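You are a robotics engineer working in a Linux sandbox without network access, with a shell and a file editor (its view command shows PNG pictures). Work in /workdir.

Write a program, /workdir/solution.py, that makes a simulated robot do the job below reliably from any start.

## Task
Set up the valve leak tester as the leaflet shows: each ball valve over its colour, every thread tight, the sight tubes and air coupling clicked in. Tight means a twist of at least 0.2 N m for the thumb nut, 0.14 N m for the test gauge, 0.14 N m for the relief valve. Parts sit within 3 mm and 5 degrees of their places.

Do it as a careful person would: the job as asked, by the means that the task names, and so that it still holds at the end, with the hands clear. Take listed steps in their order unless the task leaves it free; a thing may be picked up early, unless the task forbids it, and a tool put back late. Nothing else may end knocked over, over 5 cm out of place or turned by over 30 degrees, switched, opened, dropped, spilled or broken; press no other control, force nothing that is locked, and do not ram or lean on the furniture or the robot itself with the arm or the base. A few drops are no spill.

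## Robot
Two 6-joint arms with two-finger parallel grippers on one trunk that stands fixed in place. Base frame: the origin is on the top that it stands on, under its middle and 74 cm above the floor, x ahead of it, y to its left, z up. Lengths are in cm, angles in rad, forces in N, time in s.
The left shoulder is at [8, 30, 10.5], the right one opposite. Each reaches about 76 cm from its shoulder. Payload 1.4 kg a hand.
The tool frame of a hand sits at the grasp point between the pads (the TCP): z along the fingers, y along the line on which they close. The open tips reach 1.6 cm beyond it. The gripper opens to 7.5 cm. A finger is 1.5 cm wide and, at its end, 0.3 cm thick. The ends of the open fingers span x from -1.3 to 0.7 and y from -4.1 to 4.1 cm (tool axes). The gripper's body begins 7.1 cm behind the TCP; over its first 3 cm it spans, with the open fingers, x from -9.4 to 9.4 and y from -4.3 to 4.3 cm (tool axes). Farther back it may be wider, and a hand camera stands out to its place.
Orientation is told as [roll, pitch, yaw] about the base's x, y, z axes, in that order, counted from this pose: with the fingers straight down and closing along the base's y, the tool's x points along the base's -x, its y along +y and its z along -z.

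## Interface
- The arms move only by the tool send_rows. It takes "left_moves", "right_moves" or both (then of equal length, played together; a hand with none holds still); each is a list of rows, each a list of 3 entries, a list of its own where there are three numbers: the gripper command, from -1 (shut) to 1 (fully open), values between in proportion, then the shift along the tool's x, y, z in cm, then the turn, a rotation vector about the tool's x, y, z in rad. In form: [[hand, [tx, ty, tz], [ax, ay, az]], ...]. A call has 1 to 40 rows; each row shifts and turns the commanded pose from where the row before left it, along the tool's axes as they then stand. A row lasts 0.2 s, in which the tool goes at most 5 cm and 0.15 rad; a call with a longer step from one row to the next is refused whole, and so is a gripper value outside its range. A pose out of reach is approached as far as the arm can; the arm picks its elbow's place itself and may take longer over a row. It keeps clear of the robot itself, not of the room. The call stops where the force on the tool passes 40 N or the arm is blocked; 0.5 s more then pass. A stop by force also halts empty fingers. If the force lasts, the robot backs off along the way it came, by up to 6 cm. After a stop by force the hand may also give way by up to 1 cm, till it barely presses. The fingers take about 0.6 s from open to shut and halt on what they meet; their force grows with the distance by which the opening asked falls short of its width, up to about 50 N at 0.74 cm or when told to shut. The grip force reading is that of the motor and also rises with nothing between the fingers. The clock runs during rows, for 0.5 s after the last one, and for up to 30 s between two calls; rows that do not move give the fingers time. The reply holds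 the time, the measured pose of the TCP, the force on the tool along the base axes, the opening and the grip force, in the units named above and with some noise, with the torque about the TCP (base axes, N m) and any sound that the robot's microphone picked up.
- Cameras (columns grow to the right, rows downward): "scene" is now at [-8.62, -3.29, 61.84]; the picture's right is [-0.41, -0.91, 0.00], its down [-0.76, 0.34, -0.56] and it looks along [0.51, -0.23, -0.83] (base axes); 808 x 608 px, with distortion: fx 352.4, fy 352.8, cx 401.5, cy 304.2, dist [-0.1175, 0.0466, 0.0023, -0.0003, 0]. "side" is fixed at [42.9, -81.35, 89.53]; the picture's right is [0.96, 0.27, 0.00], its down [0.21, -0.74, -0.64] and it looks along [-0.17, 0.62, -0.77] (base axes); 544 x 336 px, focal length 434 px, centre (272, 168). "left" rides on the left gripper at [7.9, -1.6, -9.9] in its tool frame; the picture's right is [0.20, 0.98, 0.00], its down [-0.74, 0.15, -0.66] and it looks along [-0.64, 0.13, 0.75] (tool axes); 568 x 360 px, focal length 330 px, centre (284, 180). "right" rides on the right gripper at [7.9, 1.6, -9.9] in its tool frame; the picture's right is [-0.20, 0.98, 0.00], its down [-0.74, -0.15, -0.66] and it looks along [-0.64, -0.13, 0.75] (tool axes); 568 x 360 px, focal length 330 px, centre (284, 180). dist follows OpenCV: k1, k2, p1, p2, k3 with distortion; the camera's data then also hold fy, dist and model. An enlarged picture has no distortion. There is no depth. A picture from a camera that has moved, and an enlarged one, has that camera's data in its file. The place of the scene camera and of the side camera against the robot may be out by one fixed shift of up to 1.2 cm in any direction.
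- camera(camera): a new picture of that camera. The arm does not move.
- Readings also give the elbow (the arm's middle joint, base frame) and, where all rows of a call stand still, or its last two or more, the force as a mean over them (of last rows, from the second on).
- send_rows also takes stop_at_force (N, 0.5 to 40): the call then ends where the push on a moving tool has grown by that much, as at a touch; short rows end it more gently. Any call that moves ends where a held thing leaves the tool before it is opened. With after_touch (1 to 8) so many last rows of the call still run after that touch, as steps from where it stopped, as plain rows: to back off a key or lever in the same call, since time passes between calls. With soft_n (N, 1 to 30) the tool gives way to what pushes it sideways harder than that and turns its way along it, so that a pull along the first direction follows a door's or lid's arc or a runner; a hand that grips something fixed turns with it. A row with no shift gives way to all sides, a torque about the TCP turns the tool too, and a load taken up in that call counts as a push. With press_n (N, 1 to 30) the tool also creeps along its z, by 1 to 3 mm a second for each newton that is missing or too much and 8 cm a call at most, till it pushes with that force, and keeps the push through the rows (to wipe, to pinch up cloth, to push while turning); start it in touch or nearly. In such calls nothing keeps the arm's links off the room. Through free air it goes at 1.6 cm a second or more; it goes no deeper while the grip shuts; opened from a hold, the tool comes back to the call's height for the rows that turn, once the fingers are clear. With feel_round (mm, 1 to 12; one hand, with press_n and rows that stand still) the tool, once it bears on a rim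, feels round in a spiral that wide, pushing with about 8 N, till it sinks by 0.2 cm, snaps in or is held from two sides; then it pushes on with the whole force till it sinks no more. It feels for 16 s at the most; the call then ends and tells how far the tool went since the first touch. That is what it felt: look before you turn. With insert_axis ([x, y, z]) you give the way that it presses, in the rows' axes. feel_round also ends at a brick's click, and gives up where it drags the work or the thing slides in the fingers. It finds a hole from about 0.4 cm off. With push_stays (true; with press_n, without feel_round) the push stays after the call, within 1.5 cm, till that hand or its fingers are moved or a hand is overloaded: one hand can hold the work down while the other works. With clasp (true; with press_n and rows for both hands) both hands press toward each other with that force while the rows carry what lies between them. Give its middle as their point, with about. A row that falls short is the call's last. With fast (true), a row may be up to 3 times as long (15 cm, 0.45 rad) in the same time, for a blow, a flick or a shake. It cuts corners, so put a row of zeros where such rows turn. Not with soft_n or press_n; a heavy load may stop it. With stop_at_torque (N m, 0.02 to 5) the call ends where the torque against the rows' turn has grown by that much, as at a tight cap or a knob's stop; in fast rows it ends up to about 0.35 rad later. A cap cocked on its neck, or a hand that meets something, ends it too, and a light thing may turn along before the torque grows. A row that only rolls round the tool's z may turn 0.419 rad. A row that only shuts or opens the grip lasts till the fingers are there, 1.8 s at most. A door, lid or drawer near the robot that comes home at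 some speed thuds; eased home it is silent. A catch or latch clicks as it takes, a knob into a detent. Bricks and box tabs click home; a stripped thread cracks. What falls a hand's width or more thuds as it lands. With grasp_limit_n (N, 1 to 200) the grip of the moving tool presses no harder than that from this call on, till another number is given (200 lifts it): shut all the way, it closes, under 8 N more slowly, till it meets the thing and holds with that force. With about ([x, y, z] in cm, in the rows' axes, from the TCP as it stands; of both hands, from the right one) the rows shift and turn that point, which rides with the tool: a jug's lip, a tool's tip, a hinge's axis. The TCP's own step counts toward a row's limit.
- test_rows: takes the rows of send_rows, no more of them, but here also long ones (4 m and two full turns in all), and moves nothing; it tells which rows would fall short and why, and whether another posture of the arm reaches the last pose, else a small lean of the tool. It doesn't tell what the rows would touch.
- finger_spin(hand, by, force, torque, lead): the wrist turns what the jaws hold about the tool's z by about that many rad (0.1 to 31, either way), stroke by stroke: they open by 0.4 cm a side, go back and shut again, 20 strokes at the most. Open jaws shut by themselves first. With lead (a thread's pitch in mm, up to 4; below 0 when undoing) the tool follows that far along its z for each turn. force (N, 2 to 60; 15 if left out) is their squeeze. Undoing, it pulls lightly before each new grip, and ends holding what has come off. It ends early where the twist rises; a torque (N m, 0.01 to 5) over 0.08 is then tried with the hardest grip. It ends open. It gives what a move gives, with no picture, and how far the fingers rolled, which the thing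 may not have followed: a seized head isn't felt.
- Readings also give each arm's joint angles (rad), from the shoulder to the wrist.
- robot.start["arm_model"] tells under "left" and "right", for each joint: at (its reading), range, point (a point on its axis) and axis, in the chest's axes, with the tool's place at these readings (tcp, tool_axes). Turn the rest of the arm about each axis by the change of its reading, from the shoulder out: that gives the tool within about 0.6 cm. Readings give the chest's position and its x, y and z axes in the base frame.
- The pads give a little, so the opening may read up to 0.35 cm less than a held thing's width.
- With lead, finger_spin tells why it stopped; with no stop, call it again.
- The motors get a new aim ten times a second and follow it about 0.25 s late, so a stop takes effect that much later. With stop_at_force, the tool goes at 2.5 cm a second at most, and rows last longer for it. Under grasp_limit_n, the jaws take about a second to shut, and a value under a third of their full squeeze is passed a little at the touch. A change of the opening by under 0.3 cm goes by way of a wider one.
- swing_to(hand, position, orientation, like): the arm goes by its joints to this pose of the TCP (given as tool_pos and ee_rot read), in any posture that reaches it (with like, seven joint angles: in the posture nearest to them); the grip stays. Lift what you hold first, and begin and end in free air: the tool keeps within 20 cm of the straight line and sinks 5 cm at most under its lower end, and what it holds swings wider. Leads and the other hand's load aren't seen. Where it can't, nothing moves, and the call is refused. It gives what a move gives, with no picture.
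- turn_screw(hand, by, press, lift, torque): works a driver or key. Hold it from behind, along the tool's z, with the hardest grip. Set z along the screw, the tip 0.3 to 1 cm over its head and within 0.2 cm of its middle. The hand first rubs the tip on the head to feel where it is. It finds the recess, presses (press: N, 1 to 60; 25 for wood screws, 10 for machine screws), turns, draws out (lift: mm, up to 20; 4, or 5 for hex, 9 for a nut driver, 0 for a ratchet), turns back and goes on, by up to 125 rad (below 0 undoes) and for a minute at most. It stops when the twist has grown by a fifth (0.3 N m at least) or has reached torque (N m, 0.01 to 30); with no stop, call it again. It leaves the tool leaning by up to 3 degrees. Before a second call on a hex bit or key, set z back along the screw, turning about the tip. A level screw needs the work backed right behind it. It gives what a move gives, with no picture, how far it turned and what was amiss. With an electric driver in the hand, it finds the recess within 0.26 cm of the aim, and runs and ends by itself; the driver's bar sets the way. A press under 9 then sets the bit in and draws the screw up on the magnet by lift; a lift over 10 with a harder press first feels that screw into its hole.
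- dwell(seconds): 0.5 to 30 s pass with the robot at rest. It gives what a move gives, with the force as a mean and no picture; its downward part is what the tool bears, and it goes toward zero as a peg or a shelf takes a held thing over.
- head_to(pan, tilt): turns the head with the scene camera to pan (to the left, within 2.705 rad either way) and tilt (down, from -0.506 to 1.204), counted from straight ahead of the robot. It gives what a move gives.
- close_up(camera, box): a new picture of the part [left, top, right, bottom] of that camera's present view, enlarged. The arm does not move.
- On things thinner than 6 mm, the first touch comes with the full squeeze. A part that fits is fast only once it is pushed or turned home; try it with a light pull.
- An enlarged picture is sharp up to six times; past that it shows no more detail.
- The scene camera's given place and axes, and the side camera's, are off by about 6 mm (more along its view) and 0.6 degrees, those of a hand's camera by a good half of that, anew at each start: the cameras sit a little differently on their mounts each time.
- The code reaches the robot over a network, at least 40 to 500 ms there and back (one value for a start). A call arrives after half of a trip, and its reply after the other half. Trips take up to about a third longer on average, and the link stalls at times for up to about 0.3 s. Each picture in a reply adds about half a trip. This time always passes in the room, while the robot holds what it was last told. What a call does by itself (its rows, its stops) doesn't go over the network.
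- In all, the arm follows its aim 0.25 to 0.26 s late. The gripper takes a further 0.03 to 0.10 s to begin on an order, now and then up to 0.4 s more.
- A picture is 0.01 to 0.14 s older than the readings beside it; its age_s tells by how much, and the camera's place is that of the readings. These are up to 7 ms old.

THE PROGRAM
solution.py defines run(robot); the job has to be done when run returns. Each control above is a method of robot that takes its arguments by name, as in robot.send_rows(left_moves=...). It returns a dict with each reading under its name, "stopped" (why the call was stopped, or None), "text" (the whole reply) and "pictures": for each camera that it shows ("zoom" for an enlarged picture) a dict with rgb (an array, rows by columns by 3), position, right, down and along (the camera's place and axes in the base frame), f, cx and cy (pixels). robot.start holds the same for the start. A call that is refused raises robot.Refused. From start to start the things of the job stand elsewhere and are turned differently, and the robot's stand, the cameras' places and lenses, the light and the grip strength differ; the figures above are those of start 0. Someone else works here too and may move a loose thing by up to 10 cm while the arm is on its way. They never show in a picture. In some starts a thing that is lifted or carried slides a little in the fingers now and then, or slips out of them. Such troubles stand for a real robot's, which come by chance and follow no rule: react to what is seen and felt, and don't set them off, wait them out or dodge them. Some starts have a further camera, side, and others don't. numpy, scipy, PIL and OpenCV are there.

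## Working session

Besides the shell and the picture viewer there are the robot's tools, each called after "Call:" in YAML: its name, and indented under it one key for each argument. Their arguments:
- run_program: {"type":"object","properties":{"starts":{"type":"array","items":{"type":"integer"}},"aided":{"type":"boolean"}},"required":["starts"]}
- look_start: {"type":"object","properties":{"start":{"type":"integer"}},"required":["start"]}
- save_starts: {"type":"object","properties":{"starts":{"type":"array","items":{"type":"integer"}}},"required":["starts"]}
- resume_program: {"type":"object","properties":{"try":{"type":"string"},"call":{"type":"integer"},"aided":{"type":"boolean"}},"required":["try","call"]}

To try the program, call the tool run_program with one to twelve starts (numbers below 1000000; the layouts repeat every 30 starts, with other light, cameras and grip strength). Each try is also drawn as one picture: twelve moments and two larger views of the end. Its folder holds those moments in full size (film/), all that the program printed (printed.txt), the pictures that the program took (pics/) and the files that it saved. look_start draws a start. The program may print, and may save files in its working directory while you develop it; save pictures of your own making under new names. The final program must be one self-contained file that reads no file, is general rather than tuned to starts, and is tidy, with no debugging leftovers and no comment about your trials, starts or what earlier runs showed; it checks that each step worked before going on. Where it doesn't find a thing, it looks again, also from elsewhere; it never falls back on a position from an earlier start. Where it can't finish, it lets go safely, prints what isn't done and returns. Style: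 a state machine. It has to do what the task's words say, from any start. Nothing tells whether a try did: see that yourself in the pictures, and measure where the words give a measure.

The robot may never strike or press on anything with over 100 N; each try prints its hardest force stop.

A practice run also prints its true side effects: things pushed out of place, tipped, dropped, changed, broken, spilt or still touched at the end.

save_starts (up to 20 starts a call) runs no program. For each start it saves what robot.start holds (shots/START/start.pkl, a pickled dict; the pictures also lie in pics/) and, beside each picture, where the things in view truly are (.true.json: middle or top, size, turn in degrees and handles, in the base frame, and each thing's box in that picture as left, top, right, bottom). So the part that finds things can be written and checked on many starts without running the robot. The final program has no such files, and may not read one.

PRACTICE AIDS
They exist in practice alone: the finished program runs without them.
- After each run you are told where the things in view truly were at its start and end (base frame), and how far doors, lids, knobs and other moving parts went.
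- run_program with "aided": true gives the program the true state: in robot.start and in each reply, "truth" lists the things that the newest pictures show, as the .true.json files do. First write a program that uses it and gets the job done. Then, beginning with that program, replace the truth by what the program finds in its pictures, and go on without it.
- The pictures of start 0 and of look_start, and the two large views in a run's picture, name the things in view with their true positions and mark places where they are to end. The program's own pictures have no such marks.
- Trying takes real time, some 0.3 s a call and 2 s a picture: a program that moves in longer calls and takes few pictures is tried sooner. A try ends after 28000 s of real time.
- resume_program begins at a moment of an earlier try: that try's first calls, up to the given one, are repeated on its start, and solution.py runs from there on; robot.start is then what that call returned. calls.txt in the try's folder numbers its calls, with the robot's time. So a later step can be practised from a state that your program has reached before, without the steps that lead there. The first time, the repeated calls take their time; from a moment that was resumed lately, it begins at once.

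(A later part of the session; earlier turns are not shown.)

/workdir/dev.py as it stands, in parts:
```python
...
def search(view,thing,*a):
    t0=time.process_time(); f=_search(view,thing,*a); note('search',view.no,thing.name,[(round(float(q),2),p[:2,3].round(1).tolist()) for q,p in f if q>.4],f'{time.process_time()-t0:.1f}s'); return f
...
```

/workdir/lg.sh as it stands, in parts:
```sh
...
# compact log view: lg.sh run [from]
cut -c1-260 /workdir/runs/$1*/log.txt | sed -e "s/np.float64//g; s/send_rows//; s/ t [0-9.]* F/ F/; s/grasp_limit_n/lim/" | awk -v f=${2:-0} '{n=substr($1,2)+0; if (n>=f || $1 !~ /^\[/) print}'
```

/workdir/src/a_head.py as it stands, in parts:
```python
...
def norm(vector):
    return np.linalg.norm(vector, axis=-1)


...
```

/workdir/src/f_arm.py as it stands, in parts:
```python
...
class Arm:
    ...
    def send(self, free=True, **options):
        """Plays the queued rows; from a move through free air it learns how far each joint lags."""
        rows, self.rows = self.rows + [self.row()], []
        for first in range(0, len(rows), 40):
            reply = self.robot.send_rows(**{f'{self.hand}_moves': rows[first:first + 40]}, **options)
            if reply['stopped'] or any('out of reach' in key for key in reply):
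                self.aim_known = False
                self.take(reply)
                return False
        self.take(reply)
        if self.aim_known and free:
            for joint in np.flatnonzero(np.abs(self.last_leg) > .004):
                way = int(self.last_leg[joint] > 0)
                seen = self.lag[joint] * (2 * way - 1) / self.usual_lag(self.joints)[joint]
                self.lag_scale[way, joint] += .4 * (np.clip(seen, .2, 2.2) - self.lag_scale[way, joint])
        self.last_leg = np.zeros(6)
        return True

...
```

View /workdir/runs/023_start9/film.png

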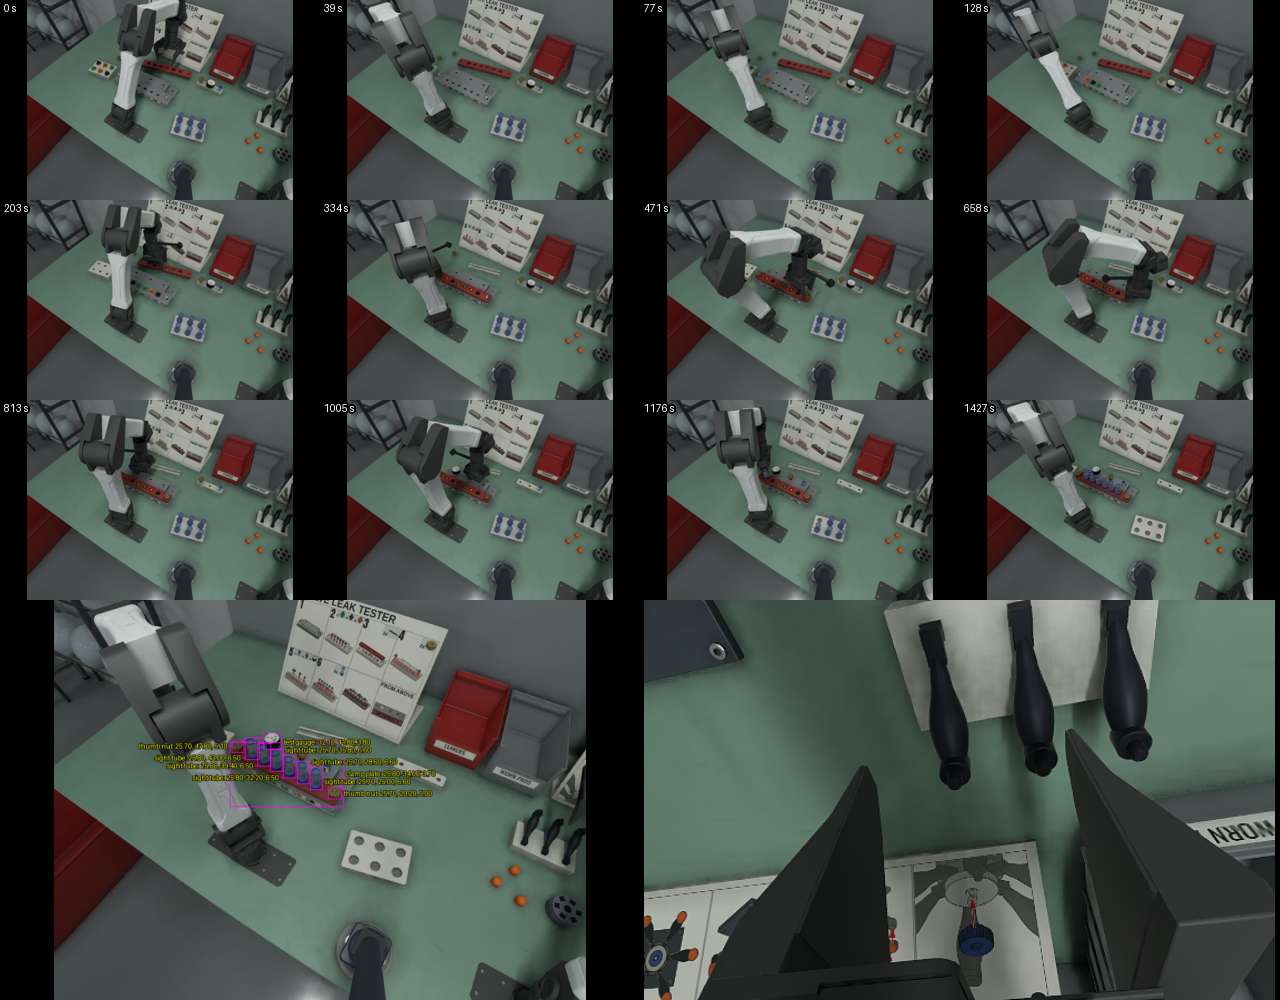

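```bash
cd /workdir; for s in 1 2 4 0 3 9; do stat -c '%y %n' runs/023_start$s/v000.jpg runs/023_start$s/log.txt | cut -c12-19,36-; ls runs/023_start$s/pics | wc -l; done; du -sh runs; df -h /workdir | tail -1; sed -n '1205,1221p;1376,1393p' runs/023_start1/log.txt | cut -c1-230 | sed -e "s/np.float64//g; s/send_rows//; s/ t [0-9.]* F/ F/"
```

```text
09:34:55 runs/023_start1/log.txt
430
09:24:54 runs/023_start2/log.txt
604
09:34:06 runs/023_start4/log.txt
390
09:57:00 runs/023_start0/log.txt
654
09:37:17 runs/023_start3/log.txt
576
09:28:26 runs/023_start9/log.txt
384
1.8G	runs
/dev/vda        252G  3.3G   78G   5% /
[550 1168] STATE insert sight tube 1
[551 1168]    4  F [-0.6, 0.6, 1.2] M [-0.01, 0.08, -0.02] o 1.940 27.400
[551 1170]    miss [-0.01  0.01 -0.1 ] deg [ 0.1 -0.1  0.4] lag [-11  17   2  -7 -10  11] at [25.2 42.8  9.9]
[551 1170] OFF 0.886 [-0.002  0.016  0.788] lean 0.002 held [-0.118 -0.038  4.909]
[552 1170]    4  F [0.1, 0.8, 1.9] M [0.04, 0.07, 0.08] o 1.940 28.400
[552 1171]    miss [-0.    0.01  0.12] deg [-0.  -0.1 -0.1] lag [-11  17  11 -16  -8  -1] at [25.2 42.8  9.4]
[552 1171] OFF 0.100 [0.004 0.008 0.219] lean 0.002 held [-0.118 -0.038  4.909]
[552 1171] STATE click sight tube 1
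[553 1171]    4  F [-0.6, 0.5, 9.0] M [0.06, 0.05, 0.02] o 1.940 28.100 heard: snap
[553 1173]    miss [ 0.09  0.06 -0.18] deg [ 0.1 -0.1 -0. ] lag [-11  14   7  -7  -8  -1] at [25.3 42.8  9.2]
[554 1173]    4  F [-0.2, 0.4, 0.8] M [0.09, 0.09, 0.02] o 1.940 28.500
[554 1174]    miss [-0.01 -0.01  0.08] deg [-0.1 -0.1 -0.1] lag [-12  15   9 -10  -6   1] at [25.2 42.8  9.3]
[555 1174]    3  F [-0.6, 0.3, -2.0] M [-0.02, -0.01, -0.03] o 1.940 28.200 heard: pop
[555 1175]    miss [0.07 0.11 0.28] deg [ 0.2 -0.1  0.2] lag [-11  -4  -6   0   7  13] at [25.2 42.9  9.9]
[555 1175] OFF 0.500 [0.074 0.122 0.776] lean 0.004 held [-0.118 -0.038  4.909]
[555 1175] SETBACK Setback('the tube has not clicked in') ['click:1682']
[555 1175] STATE recover sight tube 1
[602 1236] STATE click sight tube 1
[603 1236]    4  F [1.6, -0.3, 9.3] M [0.07, 0.17, 0.0] o 1.940 28.300 heard: snap
[603 1238]    miss [ 0.05 -0.01 -0.08] deg [-0.  -0.2 -0. ] lag [  4   6  12  -7 -10  -6] at [25.3 42.8  9.2]
[604 1238]    4  F [1.3, -0.2, 1.2] M [-0.02, 0.15, 0.02] o 1.940 28.800
[604 1239]    miss [-0.02 -0.01  0.03] deg [-0.  0. -0.] lag [  4   6  13  -9 -10  -6] at [25.2 42.8  9.2]
[605 1239]    3  F [2.3, -1.6, -7.0] M [0.07, 0.05, 0.04] o 1.940 28.600
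[605 1240]    miss [ 0.01  0.03 -0.31] deg [-0.1  0.3  0.1] lag [  5 -18 -17  15  -4  -6] at [25.2 42.8  9.3]
[605 1240] OFF 0.500 [-0.009  0.019  0.186] lean 0.006 held [0.01  0.006 4.89 ]
[606 1240]    4  F [3.2, 0.8, 1.9] M [0.0, 0.2, 0.02] o 1.940 28.100
[606 1242]    miss [0.04 0.   0.02] deg [ 0.  -0.1  0.1] lag [  5  -9  10  -7 -10  -6] at [25.2 42.8  9.3]
[606 1242] OFF 0.100 [0.042 0.004 0.118] lean 0.002 held [0.01  0.006 4.89 ]
[606 1242] STATE let_go sight tube 1
[607 1242]    1  F [-0.5, -0.2, 0.5] M [0.02, 0.01, 0.0] o 3.140 0.000
[608 1243]    5  F [0.3, -1.4, -1.7] M [0.04, -0.03, 0.0] o 3.140 0.000
[608 1245]    miss [-0.03 -0.03 -0.03] deg [-0.3  0.1  0.1] lag [  5 -11 -12   5  -8  -6] at [25.2 42.7 12.3]
[609 1245] fit 158 manifold 14 0.860 rate [  0.86   0.92 458.  ] moved [-0.04 -0.01  0.02] 0.2s
[609 1245] SEATED 0.136 [-9.037  0.043  1.636] 0.004
[609 1245] STATE place sight tube 2stat: cannot statx 'runs/023_start1/v000.jpg': No such file or directory
stat: cannot statx 'runs/023_start2/v000.jpg': No such file or directory
stat: cannot statx 'runs/023_start4/v000.jpg': No such file or directory
stat: cannot statx 'runs/023_start0/v000.jpg': No such file or directory
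stat: cannot statx 'runs/023_start3/v000.jpg': No such file or directory
stat: cannot statx 'runs/023_start9/v000.jpg': No such file or directory
```

```bash
cd /workdir; ls runs/023_start1 | head -40 | tr '\n' ' '; ls runs/023_start1 | wc -l; du -sh runs/023_start1; for s in 1 2 4 0 3 9; do echo "== $s"; grep -o "heard: .*" runs/023_start$s/log.txt | sort | uniq -c; grep -h "stopped\|left the tool\|out of reach" runs/023_start$s/log.txt | cut -c1-200 | head -5; done
```

```text
calls.txt ck_123_place.pkl ck_150_place.pkl ck_239_recover.pkl ck_382_place.pkl ck_513_place.pkl ck_555_recover.pkl ck_568_recover.pkl ck_580_recover.pkl ck_592_recover.pkl ck_624_recover.pkl ck_637_recover.pkl ck_670_recover.pkl ck_724_recover.pkl ck_737_recover.pkl ck_750_recover.pkl ck_763_recover.pkl ck_777_recover.pkl ck_790_recover.pkl ck_804_recover.pkl ck_817_give_up.pkl fail_002_manif.pkl fail_003_plate.pkl fail_004_plate.pkl film film.png lag.txt log.txt pics printed.txt solution.py v002.jpg v003.jpg v004.jpg v005.jpg v006.jpg v007.jpg v008.jpg v009.jpg v011.jpg 240
146M	runs/023_start1
== 1
     16 heard: pop
     20 heard: snap
== 2
[427 947]   send_rows 1  t 948.300 F [0.1, -1.4, 0.1] M [0.05, 0.05, 0.03] o 5.570 0.000 left hand out of reach, approached as far as the arm can: row 1 (row 1: the arm can't take that pose from this 
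== 4
      9 heard: pop
     13 heard: snap
== 0
     10 heard: pop
     16 heard: snap
== 3
[625 1445]   send_rows 1  t 1446.800 F [-1.0, -0.7, 1.0] M [0.0, 0.01, 0.02] o 5.600 0.000 left hand out of reach, approached as far as the arm can: row 1 (row 1: the arm can't take that pose from thi
== 9
      8 heard: pop
     12 heard: snap
```

```bash
cd /workdir; cat > seg.sh <<'E'
#!/bin/bash
# seg.sh run start fromcall tocall
awk -v f=$3 -v t=$4 '{n=substr($1,2)+0; if ($1 ~ /^\[/) on=(n>=f && n<=t); if (on) print}' /workdir/runs/$1_start$2/log.txt | grep -v "   miss" | cut -c1-${5:-200} | sed -e "s/np.float64//g; s/send_rows//; s/ t [0-9.]* F/ F/; s/grasp_limit_n/lim/; s/  */ /g; s/\[ /[/g; s/^\[\([0-9]*\) [0-9]*\]/\1/"
E
chmod +x seg.sh; for s in 2 4 0 3 9; do echo "== $s"; grep "SETBACK" runs/023_start$s/log.txt | grep -v "clicked" | sed 's/SETBACK Setback//' | cut -c1-130; done
```

```text
== 2
[152 248] ('the nut was not where it had been seen') ['look_for:1740']
[433 958] ('the relief valve has moved') ['pick_up:1631']
[472 1018] ('the fitting tray is not to be seen') ['look_for:1739', 'find:1481']
[507 1080] ('the relief valve was not where it had been seen') ['look_for:1740']
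[547 1142] ('the fitting tray is not to be seen') ['look_for:1739', 'find:1481']
[585 1206] ('the fitting tray is not to be seen') ['look_for:1739', 'find:1481']
[626 1269] ('the fitting tray is not to be seen') ['look_for:1739', 'find:1481']
[662 1330] ('the relief valve was not where it had been seen') ['look_for:1740']
[698 1389] ('the relief valve was not where it had been seen') ['look_for:1740']
== 4
[150 264] ('the plate does not go in') ['insert:1670']
[238 504] ('the nut was not where it had been seen') ['look_for:1740']
[611 1373] ('the tube does not go in') ['insert:1670']
== 0
[238 512] ('the nut does not go in') ['insert:1670']
[458 1066] ('the gauge does not take its thread') ['run_down:1714']
[530 1216] ('the gauge does not take its thread') ['run_down:1714']
[602 1365] ('the gauge does not take its thread') ['run_down:1714']
[674 1516] ('the gauge does not take its thread') ['run_down:1714']
[746 1665] ('the gauge does not take its thread') ['run_down:1714']
[818 1807] ('the gauge does not take its thread') ['run_down:1714']
[890 1948] ('the gauge does not take its thread') ['run_down:1714']
[989 2181] ('the coupling is not seen in the fingers') ['pick_up:1640', 'look_at_held:1522']
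[1318 2731] ('the tube does not go in') ['insert:1670']
== 3
[166 331] ('the nut was not where it had been seen') ['look_for:1740']
[179 353] ('the nut was not where it had been seen') ['look_for:1740']
[187 370] ('the nut has moved') ['pick_up:1631']
[195 382] ('the nut has moved') ['pick_up:1631']
[218 426] ('the nut does not go in') ['insert:1670']
[301 685] ('the nut does not go in') ['insert:1670']
[519 1191] ('the fingers missed the nut') ['tighten:1723', 'grasp:1564']
[631 1460] ('the relief valve has moved') ['pick_up:1631']
[660 1522] ('the fitting tray is not to be seen') ['look_for:1739', 'find:1481']
[689 1586] ('the fitting tray is not to be seen') ['look_for:1739', 'find:1481']
[718 1650] ('the fitting tray is not to be seen') ['look_for:1739', 'find:1481']
[747 1713] ('the fitting tray is not to be seen') ['look_for:1739', 'find:1481']
[776 1776] ('the fitting tray is not to be seen') ['look_for:1739', 'find:1481']
[805 1840] ('the fitting tray is not to be seen') ['look_for:1739', 'find:1481']
[834 1904] ('the fitting tray is not to be seen') ['look_for:1739', 'find:1481']
== 9
[237 450] ('the nut does not go in') ['insert:1670']
[577 1163] ('the tube does not go in') ['insert:1670']
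```

```bash
cd /workdir; ./seg.sh 023 2 422 434 330; ./seg.sh 023 3 620 632 330; grep "out of reach" runs/023_start3/log.txt | head -1 | cut -c100-700
```

```text
422 4 F [-1.5, 1.9, 2.7] M [-0.47, -0.02, 0.2] o 4.060 57.800
423 4 F [-4.2, -0.2, 0.2] M [-0.31, -0.39, 0.29] o 4.060 58.800
424 4 F [0.1, 2.6, 4.6] M [-0.56, -0.06, 0.31] o 4.060 58.100
425 4 F [-0.7, 1.6, 3.7] M [-0.55, -0.03, 0.31] o 4.060 58.300
426 4 F [1.0, 5.0, 6.5] M [-0.71, -0.05, 0.59] o 4.060 58.400
427 1 F [0.1, -1.4, 0.1] M [0.05, 0.05, 0.03] o 5.570 0.000 left hand out of reach, approached as far as the arm can: row 1 (row 1: the arm can't take that pose from this posture; short by 0.0 cm and 0.087 rad)
428 5 F [-0.4, 0.2, -1.5] M [0.04, -0.02, 0.0] o 5.570 0.000
429 fit 115 manifold 11 0.830 rate [0.83 0.93 245. ] moved [-0.02 -0.05 0.02] 0.1s
429 SEATED -0.032 [-7.809 6.436 0.058] 0.005
429 STATE place relief valve
430 16 F [-0.6, 0.1, 1.6] M [0.0, 0.07, 0.02] o 3.970 0.000
431 fit 116 fitting tray 3 0.820 rate [0.82 0.99 161. ] moved [-0.06 0.07 -0.1 ] 0.1s
431 STATE pick_up relief valve
432 10 F [4.0, -2.5, 2.4] M [0.13, 0.09, -0.03] o 3.970 0.800
433 fit 117 fitting tray 3 0.000 rate [0.34 0.73 132. ] moved [0. 0. 0.] 0.1s
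433 SETBACK Setback('the relief valve has moved') ['pick_up:1631']
433 STATE recover relief valve
433 
433 checkpoint recover
433 TRUTH [('ball valve', [25.7, 43.0, 2.8], 172.0, 0), ('ball valve', [25.7, 32.2, 2.8], 145.0, 0), ('ball valve', [25.7, 35.8, 2.8], 150.0, 0), ('ball valve', [25.7, 25.0, 2.8], 129.0, 0), ('clamp plate', [25.8, 34.0, 3.7], -90.0, 0), ('thumb nut', [25.7, 47.8, 5.1], -73.0, 0), ('thumb nut', [25.7, 20.2, 5.0], -40.0, 0),
434 dwell {'seconds': 0.5} F [-0.5, 0.0, 1.8] M [-0.06, 0.0, 0.03] o 3.970 0.600
620 6 F [0.6, -0.5, -1.9] M [-0.62, 0.68, 0.07] o 4.090 53.700
621 6 F [-3.0, -0.2, -2.9] M [-0.25, -0.03, 0.25] o 4.090 53.400
622 4 F [-2.3, -2.7, -3.4] M [0.0, 0.0, 0.25] o 4.090 53.900
623 4 F [-3.4, -0.9, -3.5] M [-0.19, -0.23, 0.27] o 4.090 53.600
624 4 F [-3.6, -2.8, -2.2] M [0.06, -0.6, 0.46] o 4.090 54.400
625 1 F [-1.0, -0.7, 1.0] M [0.0, 0.01, 0.02] o 5.600 0.000 left hand out of reach, approached as far as the arm can: row 1 (row 1: the arm can't take that pose from this posture; short by 0.0 cm and 0.052 rad)
626 5 F [0.0, 0.2, -0.6] M [0.02, -0.04, 0.07] o 5.600 0.100
627 fit 163 manifold 11 0.880 rate [0.88 0.92 321. ] moved [-0.08 0.06 0.01] 0.2s
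627 SEATED 0.014 [-7.815 6.437 0.104] 0.004
627 STATE place relief valve
628 25 F [-0.3, 0.4, 0.9] M [-0.02, 0.05, 0.04] o 3.980 0.000
629 fit 164 fitting tray 3 0.830 rate [0.83 1. 198. ] moved [-0.19 0.06 -0.23] 0.1s
629 STATE pick_up relief valve
630 9 F [3.6, -2.7, 7.5] M [-0.03, 0.07, -0.02] o 3.980 0.300
631 fit 165 fitting tray 3 0.000 rate [0.39 1. 194. ] moved [0. 0. 0.] 0.1s
631 SETBACK Setback('the relief valve has moved') ['pick_up:1631']
631 STATE recover relief valve
631 
631 checkpoint recover
631 TRUTH [('ball valve', [15.7, 28.6, 2.8], 144.0, 0), ('ball valve', [15.7, 25.0, 2.8], 121.0, 0), ('ball valve', [15.7, 32.2, 2.8], 167.0, 0), ('ball valve', [15.7, 35.8, 2.8], 168.0, 0), ('ball valve', [15.7, 43.0, 2.8], -179.0, 0), ('ball valve', [15.7, 39.4, 2.8], -162.0, 0), ('clamp plate', [15.8, 34.0, 3.7], -90.0
632 dwell {'seconds': 0.5} F [2.2, -3.1, 7.4] M [-0.04, 0.09, -0.02] o 4.000 0.300
d out of reach, approached as far as the arm can: row 1 (row 1: the arm can't take that pose from this posture; short by 0.0 cm and 0.052 rad)
```

```bash
cd /workdir; awk '{n=substr($1,2)+0; if (n>=418 && n<=432) print}' runs/023_start2/log.txt | grep miss | cut -c1-200; python3 - <<'E'
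import json,numpy as np
np.set_printoptions(suppress=True,precision=3,linewidth=200)
L=[json.loads(l) for l in open('/workdir/runs/023_start2/lag.txt')]
for i,l in enumerate(L):
    if abs(np.array(l[5])).max()>.045: print(i,np.array(l[2]),np.array(l[5]))
E
sed -n '425,429p' runs/023_start2/calls.txt | cut -c1-600
```

```text
[418 934]    miss [-0.13 -0.12  0.13] deg [-0.4  0.1 -0.1] lag [ -8  25 -17   1  14  -3] at [31.7 41.8  6. ]
[419 936]    miss [-0.15 -0.15  0.13] deg [-0.4  0.1  0.3] lag [ -8  28 -20   2  15 -10] at [31.7 41.8  6. ]
[420 938]    miss [-0.18 -0.13  0.13] deg [-0.5  0.3  0.4] lag [ -9  25 -16  -2  15 -11] at [31.7 41.8  6. ]
[421 939]    miss [-0.17 -0.08  0.11] deg [-0.5  0.4  0.8] lag [-12  24 -16 -19  15 -16] at [31.7 41.8  5.9]
[422 941]    miss [-0.22 -0.07  0.1 ] deg [-0.5  0.3  1. ] lag [-13  26   4 -17  15 -17] at [31.7 41.9  5.9]
[423 942]    miss [-0.14 -0.06  0.12] deg [-0.5  0.3  1.4] lag [-13  24 -12 -18  15 -24] at [31.7 41.9  6. ]
[424 944]    miss [-0.2  -0.08  0.08] deg [-0.5  0.3  1.4] lag [-13  25   5 -17  15 -25] at [31.7 41.8  5.9]
[425 945]    miss [-0.2  -0.09  0.08] deg [-0.5  0.3  1.3] lag [-13  25   5 -17  15 -23] at [31.7 41.8  5.9]
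[426 947]    miss [-0.2  -0.08  0.11] deg [-0.4  0.3  3.5] lag [-18  26   6 -17  15 -57] at [31.7 41.8  6. ]
[428 950]    miss [-0.02 -0.14  0.29] deg [ 0.2 -0.4 -0.1] lag [-18  10 -22   9  12 -61] at [31.6 41.8  9.1]
[430 955]    miss [ 2.    0.32 -0.02] deg [ 0.3 -0.3  4.7] lag [-42 -38 113 -44   2 -37] at [39.9 12.3  7.3]
[432 958]    miss [ 2.5  -0.77  0.6 ] deg [-3.4 -1.7  4. ] lag [-43 -11 115 -13  27 -42] at [40.3 11.3  5.4]
160 [-0.305 -0.091  2.155  1.065  1.573  0.983] [-0.006  0.016 -0.019  0.001  0.01  -0.046]
161 [-0.316 -0.084  2.149  1.061  1.578  0.929] [-0.003  0.018 -0.021 -0.008  0.005 -0.054]
162 [-0.323 -0.07   2.136  1.065  1.574  0.867] [-0.005  0.013 -0.016 -0.013 -0.01  -0.053]
163 [-0.333 -0.063  2.129  1.061  1.576  0.801] [-0.004  0.014 -0.017 -0.01  -0.013 -0.048]
164 [-0.34  -0.058  2.122  1.059  1.576  0.749] [-0.007  0.017 -0.017 -0.008 -0.013 -0.056]
177 [0.904 0.068 2.002 1.059 1.573 1.152] [-0.02   0.021 -0.02   0.005  0.009 -0.052]
178 [0.897 0.08  1.988 1.061 1.571 1.086] [-0.019  0.018 -0.016  0.004 -0.    -0.051]
179 [0.89  0.093 1.976 1.065 1.574 1.026] [-0.018  0.015 -0.014 -0.005  0.008 -0.055]
232 [0.429 0.243 1.824 1.065 1.569 0.024] [-0.018  0.026  0.006 -0.017  0.015 -0.057]
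233 [0.429 0.209 1.737 1.175 1.571 0.028] [-0.018  0.01  -0.022  0.009  0.012 -0.061]
234 [-0.482  0.618  1.225  1.279  1.581  0.099] [-0.042 -0.038  0.113 -0.044  0.002 -0.037]
235 [-0.48   0.607  1.316  1.15   1.534  0.084] [-0.043 -0.011  0.115 -0.013  0.027 -0.042]
425 945.2 s send_rows
426 946.8 s send_rows
427 948.3 s send_rows
428 950.0 s send_rows
429 950.3 s camera
```

```bash
cd /workdir; cat > misses.py <<'E'
import re,sys,numpy as np,glob
for f in sorted(glob.glob(f'/workdir/runs/{sys.argv[1]}_start*/log.txt')):
    st='';M={};big=[]
    for l in open(f):
        if 'STATE' in l: st=l.split()[3]
        m=re.search(r'^\[(\d+).*miss \[(.*?)\] deg \[(.*?)\] lag \[(.*?)\]',l)
        if m:
            v=np.array(m[2].split(),float); M.setdefault(st,[]).append(np.linalg.norm(v[:2]))
            if np.linalg.norm(v[:2])>float(sys.argv[2]): big.append(f'{m[1]}{st[:5]}:{np.linalg.norm(v[:2]):.1f}')
    print(f.split('/')[-2],{k:(round(float(np.median(v)),2),round(float(np.percentile(v,95)),2)) for k,v in M.items() if k in('place','pick_up','carry','run_down','tighten')},' '.join(big[:30]))
E
python3 misses.py 023 .4
```

```text
023_start0 {'place': (0.19, 0.36), 'pick_up': (0.09, 0.24), 'carry': (0.1, 0.23), 'run_down': (0.16, 0.33), 'tighten': (0.12, 0.25)} 10surve:0.4 226carry:0.4 391run_d:0.5 413run_d:0.4 433run_d:0.4 443run_d:0.4 448run_d:0.5 458run_d:0.5 746run_d:0.4 988pick_:0.5 1005click:0.9 1006click:0.6 1020click:0.8 1021click:0.6 1035click:0.9 1036click:0.4 1051click:0.8 1066click:0.9 1067click:0.8 1081click:0.9 1082click:0.7 1096click:0.4 1097click:0.5 1098click:0.4
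023_start1 {'place': (0.16, 0.54), 'pick_up': (0.09, 0.37), 'carry': (0.1, 0.35), 'run_down': (0.1, 0.26), 'tighten': (0.21, 0.35)} 392carry:0.5 448place:0.5 450pick_:0.4 546carry:0.6 655place:0.5 688place:0.4 709place:0.6
023_start2 {'place': (0.15, 0.48), 'pick_up': (0.11, 0.29), 'carry': (0.11, 0.3), 'run_down': (0.15, 0.27), 'tighten': (0.1, 0.26)} 156recov:0.4 358carry:0.5 430place:2.0 432pick_:2.6 443look_:0.6 447look_:0.7 455look_:0.6 460look_:0.7 463look_:0.6 468look_:0.4 531look_:0.5 538look_:0.6
023_start3 {'place': (0.16, 0.39), 'pick_up': (0.09, 0.22), 'carry': (0.1, 0.37), 'run_down': (0.2, 0.51), 'tighten': (0.2, 0.61)} 290carry:0.4 301inser:0.4 426run_d:0.4 431run_d:0.5 436run_d:0.4 438run_d:0.5 441run_d:0.5 443run_d:0.5 446run_d:0.5 448run_d:0.5 451run_d:0.4 453run_d:0.5 456run_d:0.7 458run_d:0.5 460tight:0.8 462tight:0.5 464tight:0.5 465tight:0.6 466tight:0.6 467tight:0.6 468tight:0.6 470tight:0.7 472tight:0.5 473tight:0.6 474tight:0.6 475tight:0.6 476tight:0.6 478tight:0.4 486tight:0.6 488tight:0.4
023_start4 {'place': (0.27, 0.49), 'pick_up': (0.19, 0.38), 'carry': (0.11, 0.35), 'run_down': (0.23, 0.44), 'tighten': (0.12, 0.22)} 135carry:0.6 229run_d:0.5 330tight:0.4 388place:0.5 412run_d:0.4 415run_d:0.4 420run_d:0.4 425run_d:0.4 482run_d:0.4 485run_d:0.5 490run_d:0.4 497run_d:0.4 520place:0.5 542place:0.4 560inser:0.4 561inser:0.4 562inser:0.6 564click:0.6 569let_g:0.4 575pick_:0.5 592place:0.4 598pick_:0.5
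023_start9 {'place': (0.12, 0.3), 'pick_up': (0.15, 0.33), 'carry': (0.13, 0.35), 'run_down': (0.28, 0.53), 'tighten': (0.12, 0.3)} 9surve:0.5 15surve:0.5 186run_d:0.4 191run_d:0.4 194run_d:0.4 196run_d:0.4 216run_d:0.6 377carry:0.5 433tight:0.5 459pick_:0.6 473run_d:0.5 475run_d:0.5 480run_d:0.6 485run_d:0.6 490run_d:0.5 495run_d:0.4 518tight:0.6 557place:0.4 566carry:0.5 573inser:0.4 575inser:0.4 577inser:0.7
```

```bash
cd /workdir; ./seg.sh 023 0 384 410 150; grep SEATED runs/023_start0/log.txt | awk '{n=substr($1,2)+0; if (n>385 && n<990) printf "%s ", $4}'
```

```text
384 fit 110 gauge 1 0.910 rate [0.9 1. 87. ] moved [0. 0. 0.] 0.0s
384 fit 110 gauge 1 0.910 rate [0.9 1. 87. ] moved [0. 0. 0.] 0.2s
384 fit 110 gauge 1 0.910 rate [0.91 1. 87. ] moved [0. 0. -0.] 0.0s
384 fit 110 manifold 10 0.710 rate [0.71 1. 210. ] moved [0.01 0. -0.03] 0.1s
385 4 F [-0.3, -0.8, -0.1] M [-0.01, 0.03, 0.07] o 4.080 28.400
386 4 F [-0.6, -0.2, -2.4] M [0.02, -0.04, -0.03] o 4.080 28.400
386 STATE insert gauge
387 4 F [-1.3, -1.1, 0.6] M [-0.02, 0.04, -0.05] o 4.080 28.400
387 OFF 0.430 [0.122 0.039 0.351] lean 0.005 held [0.819 0.024 3.018]
387 STATE let_go gauge
388 1 F [0.1, 0.7, 1.7] M [-0.04, 0.01, -0.05] o 5.590 0.000
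389 5 F [0.5, 0.2, -1.4] M [0.01, -0.06, -0.03] o 5.590 0.100
390 fit 111 manifold 11 0.810 rate [0.81 1. 206. ] moved [0.14 0.11 0.03] 0.1s
390 SEATED 0.279 [-7.794 6.388 0.369] 0.006
390 STATE run_down gauge
391 21 F [-0.2, -0.8, 1.8] M [-0.04, 0.04, -0.05] o 5.590 0.000
392 fit 112 manifold 11 0.830 rate [0.83 0.95 253. ] moved [-0.02 0.02 -0.02] 0.2s
392 SEATED 0.280 [-7.8 6.39 0.37] 0.008
393 5 F [0.1, 0.7, 1.3] M [-0.07, 0.02, -0.02] o 5.590 0.100
394 fit 113 manifold 11 0.810 rate [0.81 0.87 261. ] moved [0.02 -0.06 0.02] 0.1s
394 SEATED 0.283 [-7.797 6.396 0.373] 0.008
395 1 {'lim': 14} F [-2.0, 0.1, 1.5] M [-0.02, -0.05, -0.02] o 4.100 13.300
396 33 F [1.0, 0.9, -3.9] M [-0.13, 0.22, 0.01] o 4.100 12.500
397 1 F [0.7, 0.0, -2.0] M [-0.01, -0.06, 0.01] o 5.620 0.000
398 33 F [1.0, 2.9, 0.1] M [0.01, 0.04, -0.05] o 5.620 0.100
399 fit 114 manifold 11 0.820 rate [0.82 0.86 265. ] moved [0.04 -0.02 0.02] 0.1s
399 SEATED 0.233 [-7.796 6.399 0.323] 0.007
400 1 {'lim': 14} F [0.9, 2.2, 0.0] M [-0.08, 0.06, -0.04] o 4.130 14.200
401 33 F [2.6, 1.3, -0.5] M [0.14, -0.12, 0.07] o 4.130 14.000
402 1 F [2.4, 1.2, 0.5] M [-0.04, 0.01, 0.02] o 5.620 0.000
403 33 F [1.8, 2.2, 0.4] M [0.0, 0.05, -0.03] o 5.620 0.100
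404 fit 115 manifold 11 0.830 rate [0.83 0.9 272. ] moved [0.02 -0. 0.01] 0.2s
404 SEATED 0.184 [-7.795 6.4 0.274] 0.007
405 1 {'lim': 14} F [0.7, 2.0, -0.8] M [-0.09, 0.03, 0.01] o 4.130 13.200
406 33 F [3.7, 1.6, -0.2] M [0.02, 0.06, 0.09] o 4.130 13.400
407 1 F [3.0, 1.6, -0.6] M [0.0, 0.0, 0.09] o 5.620 0.000
408 33 F [1.0, 1.7, 0.0] M [-0.01, 0.03, -0.01] o 5.620 0.000
409 fit 116 manifold 11 0.840 rate [0.84 0.94 267. ] moved [-0. 0.01 0.02] 0.2s
409 SEATED 0.134 [-7.793 6.402 0.224] 0.006
410 1 {'lim': 14} F [1.6, 2.5, 0.5] M [-0.07, 0.08, -0.04] o 4.130 13.500
0.279 0.280 0.283 0.233 0.184 0.134 0.078 0.022 0.024 0.021 0.022 0.025 0.023 0.026 0.024 0.023 0.028 0.021 0.024 0.027 0.026 0.026 0.022 0.023 0.025 0.027 0.026 0.023 0.026 0.026 0.031 0.024 0.025 0.029 0.025 0.025 0.023 0.025 0.020 0.027 0.025 0.024 0.023 0.029 0.033 0.019 0.024 0.026 0.026 0.027 0.031 0.024 0.025 0.027 0.022 0.024 0.025 0.030 0.032 0.029 0.029 0.028 0.024 0.022 0.026 0.024 0.024 0.024 0.019 0.024 0.024 0.024 0.026 0.019 0.024 0.022 0.025 0.023 0.022 0.022 0.023 0.022 0.022 0.020 0.019 0.026 0.028 0.023 0.023 0.020 0.023 0.021 0.024 0.021 0.020 0.019 0.024 0.023 0.021 0.025 0.026 0.024 0.022 0.020 0.017 0.024 0.030 0.305 0.275 0.274 0.225 0.177 0.124 0.071 0.013 0.017 0.024 
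```

```bash
cd /workdir; ./seg.sh 023 1 233 253 150 | grep -v "fit\|TRUTH"; ./seg.sh 023 9 232 251 150 | grep -v "fit\|TRUTH"; ./seg.sh 023 3 212 218 150 | grep -v "fit\|TRUTH"
```

```text
233 4 F [-1.0, 1.4, -1.3] M [0.02, -0.02, -0.03] o 2.660 25.300
233 STATE insert thumb nut 2
234 4 F [2.4, -1.4, 8.2] M [-0.01, -0.05, 0.06] o 2.660 26.100
234 OFF 1.107 [-0.084 0.181 1.401] lean 0.002 held [-0.325 0.017 2.004]
235 4 F [2.1, 0.1, 11.7] M [0.02, 0.0, -0.03] o 2.660 26.000
235 OFF 0.601 [-0.076 0.073 1.392] lean 0.003 held [-0.325 0.017 2.004]
236 4 F [1.8, -0.5, 15.0] M [-0.02, -0.04, -0.05] o 2.660 25.700
237 4 F [2.2, -0.7, 15.4] M [-0.05, -0.08, -0.04] o 2.660 26.200
237 OFF 0.566 [-0.164 0.035 1.327] lean 0.005 held [-0.325 0.017 2.004]
238 4 F [-0.3, -0.2, 20.2] M [-0.07, -0.14, -0.03] o 2.660 26.200
239 4 F [0.8, -0.2, 18.7] M [-0.06, -0.13, -0.08] o 2.660 26.000
239 OFF 0.516 [-0.164 0.053 1.275] lean 0.005 held [-0.325 0.017 2.004]
239 SETBACK Setback('the nut does not go in') ['insert:1670']
239 STATE recover thumb nut 2
239 
239 checkpoint recover
240 dwell {'seconds': 0.5} F [0.8, -0.4, 19.2] M [-0.06, -0.12, -0.02] o 2.660 25.500
241 swing_to F [-1.7, 1.8, 9.7] M [-0.11, -0.1, -0.05] o 2.660 25.400
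242 4 F [-0.3, 1.0, -1.5] M [0.0, -0.07, 0.0] o 2.660 25.400
243 STATE carry thumb nut 2
244 8 F [-0.4, -0.6, -0.2] M [0.04, 0.02, 0.02] o 2.660 25.900
246 4 F [-0.6, -0.5, 0.7] M [0.04, 0.01, 0.04] o 2.660 25.400
246 OFF 2.200 [-0.157 -0. 2.116] lean 0.003 held [-0.364 0.019 2.001]
248 3 F [-2.6, -0.2, -2.1] M [0.0, -0.02, 0.02] o 2.660 25.700
248 STATE insert thumb nut 2
249 4 F [0.5, 0.4, 1.3] M [-0.01, 0.08, -0.01] o 2.660 25.800
249 OFF 1.153 [0.049 -0.101 0.991] lean 0.004 held [-0.382 0.019 2.006]
250 4 F [3.5, -1.2, 0.9] M [0.04, 0.01, 0.02] o 2.660 25.100
250 OFF 0.500 [0.126 -0.073 0.667] lean 0.006 held [-0.382 0.019 2.006]
250 STATE let_go thumb nut 2
251 1 F [3.3, -1.1, 0.4] M [0.03, -0.02, -0.02] o 4.160 0.100
252 5 F [-0.3, -0.5, -2.0] M [0.01, -0.07, 0.01] o 4.160 0.000
253 SEATED 0.739 [13.802 0.078 2.239] 0.001
253 STATE run_down thumb nut 2
232 4 F [1.4, -0.5, 3.9] M [0.0, 0.05, 0.01] o 2.700 30.900
232 OFF 1.237 [-0.056 0.003 1.374] lean 0.005 held [-0.144 0.009 2.721]
233 4 F [2.7, -1.2, 10.0] M [0.02, 0.03, 0.01] o 2.700 30.400
233 OFF 0.574 [-0.118 -0.04 1.301] lean 0.007 held [-0.144 0.009 2.721]
234 4 F [1.1, -1.8, 13.5] M [-0.01, 0.05, 0.0] o 2.700 30.400
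235 4 F [1.2, -1.7, 13.7] M [0.07, 0.09, -0.04] o 2.700 30.700
235 OFF 0.500 [-0.108 0.026 1.284] lean 0.008 held [-0.144 0.009 2.721]
236 4 F [-0.7, -1.6, 15.2] M [0.01, -0.01, 0.0] o 2.700 30.200
237 4 F [0.3, -1.2, 15.0] M [0.0, 0.03, -0.03] o 2.700 30.600
237 OFF 0.500 [-0.201 0.011 1.154] lean 0.010 held [-0.144 0.009 2.721]
237 SETBACK Setback('the nut does not go in') ['insert:1670']
237 STATE recover thumb nut 2
237 
237 checkpoint recover
238 dwell {'seconds': 0.5} F [-0.2, -0.1, 15.0] M [0.07, 0.07, -0.01] o 2.700 31.100
239 swing_to F [2.0, -0.8, 11.0] M [-0.01, 0.01, 0.02] o 2.700 30.700
240 4 F [0.3, -0.7, -2.6] M [0.03, -0.03, 0.02] o 2.700 30.400
241 STATE carry thumb nut 2
242 8 F [0.8, 0.2, 1.0] M [0.0, 0.01, -0.02] o 2.700 30.200
244 4 F [0.4, 0.3, 0.7] M [0.03, 0.03, 0.01] o 2.700 30.500
244 OFF 2.200 [-0.109 0.076 2.099] lean 0.004 held [-0.202 0.014 2.712]
246 5 F [-1.3, -0.2, -0.6] M [0.01, -0.01, 0.0] o 2.700 30.600
246 STATE insert thumb nut 2
247 4 F [0.6, 0.6, 1.0] M [-0.01, 0.03, 0.0] o 2.700 29.800
247 OFF 1.244 [0.042 -0.067 1.236] lean 0.002 held [-0.218 0.014 2.711]
248 4 F [1.0, -0.2, 4.0] M [-0.12, 0.19, 0.05] o 2.700 30.700
248 OFF 0.500 [0.174 -0.038 0.568] lean 0.006 held [-0.218 0.014 2.711]
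248 STATE let_go thumb nut 2
249 1 F [1.5, -0.3, 2.0] M [-0.01, -0.01, 0.01] o 4.200 0.000
250 5 F [0.2, -0.2, -0.5] M [0.01, -0.03, -0.02] o 4.200 0.100
251 SEATED 0.662 [13.798 0.087 2.162] 0.005
251 STATE run_down thumb nut 2
212 4 F [-1.7, 0.7, 1.5] M [0.02, 0.03, -0.06] o 2.690 26.000
212 OFF 1.405 [0.098 0.012 1.406] lean 0.003 held [-0.483 0.03 2.774]
213 4 F [1.3, 1.0, 8.8] M [0.03, -0.07, 0.02] o 2.690 25.700
213 OFF 0.606 [-0.013 0.047 1.263] lean 0.002 held [-0.483 0.03 2.774]
214 4 F [0.6, 1.4, 8.7] M [0.07, -0.1, 0.07] o 2.690 25.500
214 OFF 0.500 [0.053 0.007 1.263] lean 0.002 held [-0.483 0.03 2.774]
215 4 F [0.9, 2.3, 10.8] M [0.09, -0.06, 0.05] o 2.660 31.700
216 4 F [0.4, 0.3, 11.3] M [0.09, -0.07, -0.04] o 2.660 31.700
216 OFF 0.500 [-0.133 -0.073 1.097] lean 0.001 held [-0.483 0.03 2.774]
217 4 F [0.9, 1.2, 14.3] M [0.06, -0.05, 0.04] o 2.660 31.500
218 4 F [-1.5, 0.4, 13.7] M [0.11, -0.11, 0.03] o 2.660 31.600
218 OFF 0.500 [-0.105 -0.051 1. ] lean 0.001 held [-0.483 0.03 2.774]
218 SETBACK Setback('the nut does not go in') ['insert:1670']
218 STATE recover thumb nut 1
218 
218 checkpoint recover
```

```bash
cd /workdir; cat > seats.py <<'E'
import re,sys,numpy as np,glob
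np.set_printoptions(suppress=True,precision=2,linewidth=200)
R={}
for f in sorted(glob.glob(f'/workdir/runs/{sys.argv[1]}_start*/log.txt')):
    last={}
    for l in open(f):
        if 'STATE' in l: st=l.split()[3]; lab=' '.join(l.split()[4:])
        m=re.search(r'SEATED (\S+) \[(.*?)\]',l)
        if m and (st=='let_go' or st=='tighten'): last[(lab,st)]=[*np.array(m[2].split(),float)[:2],float(m[1])]
    for k,v in last.items(): R.setdefault(k,[]).append(v)
for k,v in R.items():
    v=np.array(v); print(k,len(v),v.mean(0),'sd',v.std(0),'z',v[:,2])
E
python3 seats.py 023; ./seg.sh 023 4 138 162 150 | grep -v "fit\|TRUTH"
```

```text
('ball valve 1', 'let_go') 6 [-9.02  0.03  0.03] sd [0.01 0.02 0.02] z [ 0.05  0.06  0.03  0.02  0.02 -0.  ]
('ball valve 2', 'let_go') 6 [-5.41  0.03  0.04] sd [0.01 0.03 0.02] z [ 0.04  0.05  0.06  0.03  0.04 -0.  ]
('ball valve 3', 'let_go') 6 [-1.81  0.03  0.05] sd [0.02 0.02 0.01] z [0.05 0.06 0.07 0.03 0.04 0.04]
('ball valve 4', 'let_go') 6 [1.79 0.03 0.05] sd [0.01 0.02 0.02] z [0.04 0.08 0.08 0.04 0.05 0.04]
('ball valve 5', 'let_go') 6 [5.42 0.04 0.04] sd [0.03 0.02 0.02] z [0.03 0.07 0.06 0.05 0.03 0.02]
('ball valve 6', 'let_go') 6 [8.99 0.04 0.05] sd [0.01 0.03 0.02] z [0.03 0.08 0.06 0.06 0.02 0.05]
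('clamp plate', 'let_go') 6 [-0.    0.03  0.01] sd [0.02 0.04 0.03] z [-0.02  0.04  0.02  0.   -0.01  0.06]
('thumb nut 1', 'let_go') 6 [-13.84   0.04   0.66] sd [0.01 0.01 0.02] z [0.67 0.69 0.66 0.67 0.63 0.62]
('thumb nut 2', 'let_go') 6 [13.81  0.08  0.68] sd [0.02 0.03 0.04] z [0.64 0.74 0.73 0.69 0.64 0.66]
('thumb nut 2', 'tighten') 6 [13.81  0.05 -0.05] sd [0.01 0.03 0.03] z [-0.07 -0.03 -0.06 -0.09 -0.01 -0.06]
('thumb nut 1', 'tighten') 6 [-13.83  -0.01   0.02] sd [0.01 0.01 0.01] z [-0.    0.01  0.04  0.03  0.02  0.03]
('gauge', 'let_go') 6 [-7.81  6.42  0.27] sd [0.02 0.02 0.02] z [0.28 0.29 0.26 0.28 0.28 0.24]
('gauge', 'tighten') 6 [-7.81  6.43 -0.01] sd [0.02 0.01 0.03] z [ 0.03 -0.01 -0.03  0.01 -0.04 -0.03]
('relief valve', 'let_go') 4 [1.   6.41 0.27] sd [0.01 0.02 0.02] z [0.3  0.28 0.25 0.26]
('relief valve', 'tighten') 4 [ 1.04  6.42 -0.03] sd [0.02 0.01 0.03] z [ 0.02 -0.03 -0.05 -0.06]
('air coupling', 'let_go') 4 [8.43 6.41 0.04] sd [0.01 0.01 0.02] z [0.06 0.04 0.01 0.04]
('sight tube 1', 'let_go') 4 [-9.02  0.03  0.15] sd [0.02 0.01 0.03] z [0.19 0.14 0.12 0.16]
('sight tube 2', 'let_go') 4 [-5.42  0.04  0.1 ] sd [0.03 0.02 0.02] z [0.07 0.1  0.1  0.13]
('sight tube 3', 'let_go') 4 [-1.81  0.05  0.11] sd [0.02 0.01 0.05] z [0.06 0.17 0.08 0.15]
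('sight tube 4', 'let_go') 3 [1.77 0.06 0.08] sd [0.02 0.01 0.  ] z [0.08 0.09 0.08]
('sight tube 5', 'let_go') 2 [5.39 0.05 0.11] sd [0.02 0.01 0.03] z [0.08 0.15]
('sight tube 6', 'let_go') 2 [9.   0.05 0.1 ] sd [0.01 0.03 0.04] z [0.06 0.14]
139 4 F [-0.4, -1.5, -3.9] M [0.0, 0.07, -0.04] o 4.390 53.300
140 4 F [-1.0, -0.6, -5.4] M [0.01, 0.09, 0.0] o 4.390 53.000
140 STATE insert clamp plate
141 4 F [2.0, -0.3, 1.0] M [0.06, 0.01, -0.13] o 4.390 52.500
141 OFF 2.519 [-0.182 -0.098 2.683] lean 0.008 held [-0.238 -0.004 1.843]
143 4 F [0.5, 3.2, 6.9] M [-0.12, -0.05, -0.09] o 4.390 52.400
143 OFF 1.890 [-0.017 -0.158 2.666] lean 0.011 held [-0.242 -0.003 1.844]
145 4 F [1.7, 3.7, 11.5] M [-0.15, -0.08, -0.16] o 4.390 53.300
146 4 F [0.2, 3.3, 11.2] M [-0.18, -0.07, -0.14] o 4.390 53.100
146 OFF 1.792 [-0.102 -0.048 2.595] lean 0.006 held [-0.243 -0.002 1.844]
148 4 F [0.6, 3.8, 14.3] M [-0.25, -0.15, -0.04] o 4.390 52.900
149 4 F [0.3, 4.8, 14.7] M [-0.21, -0.1, -0.05] o 4.390 53.000
149 OFF 1.759 [-0.108 -0.062 2.559] lean 0.008 held [-0.241 -0.002 1.845]
150 SETBACK Setback('the plate does not go in') ['insert:1670']
150 STATE recover clamp plate
150 
150 checkpoint recover
151 dwell {'seconds': 0.5} F [-0.2, 3.4, 15.6] M [-0.2, -0.14, -0.06] o 4.390 52.900
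152 swing_to F [-4.0, 2.2, 5.6] M [0.01, -0.12, -0.09] o 4.390 52.500
153 4 F [-1.5, 1.1, -5.6] M [-0.06, 0.01, -0.05] o 4.390 53.500
154 STATE carry clamp plate
155 10 F [-0.3, 1.7, -2.3] M [-0.08, 0.03, 0.0] o 4.390 53.000
157 4 F [1.5, 0.4, -2.9] M [-0.01, 0.07, -0.02] o 4.390 52.500
157 OFF 3.450 [-0.022 0.114 3.463] lean 0.006 held [-0.241 0. 1.843]
158 STATE insert clamp plate
159 4 F [0.7, 1.0, -1.7] M [-0.01, 0.05, -0.05] o 4.390 52.900
159 OFF 2.647 [-0.003 0.045 2.651] lean 0.002 held [-0.239 0. 1.845]
161 4 F [0.8, -1.2, -1.8] M [-0.01, 0.1, 0.06] o 4.390 52.700
161 OFF 1.871 [0.042 0.004 1.769] lean 0.006 held [-0.238 0.001 1.841]
```

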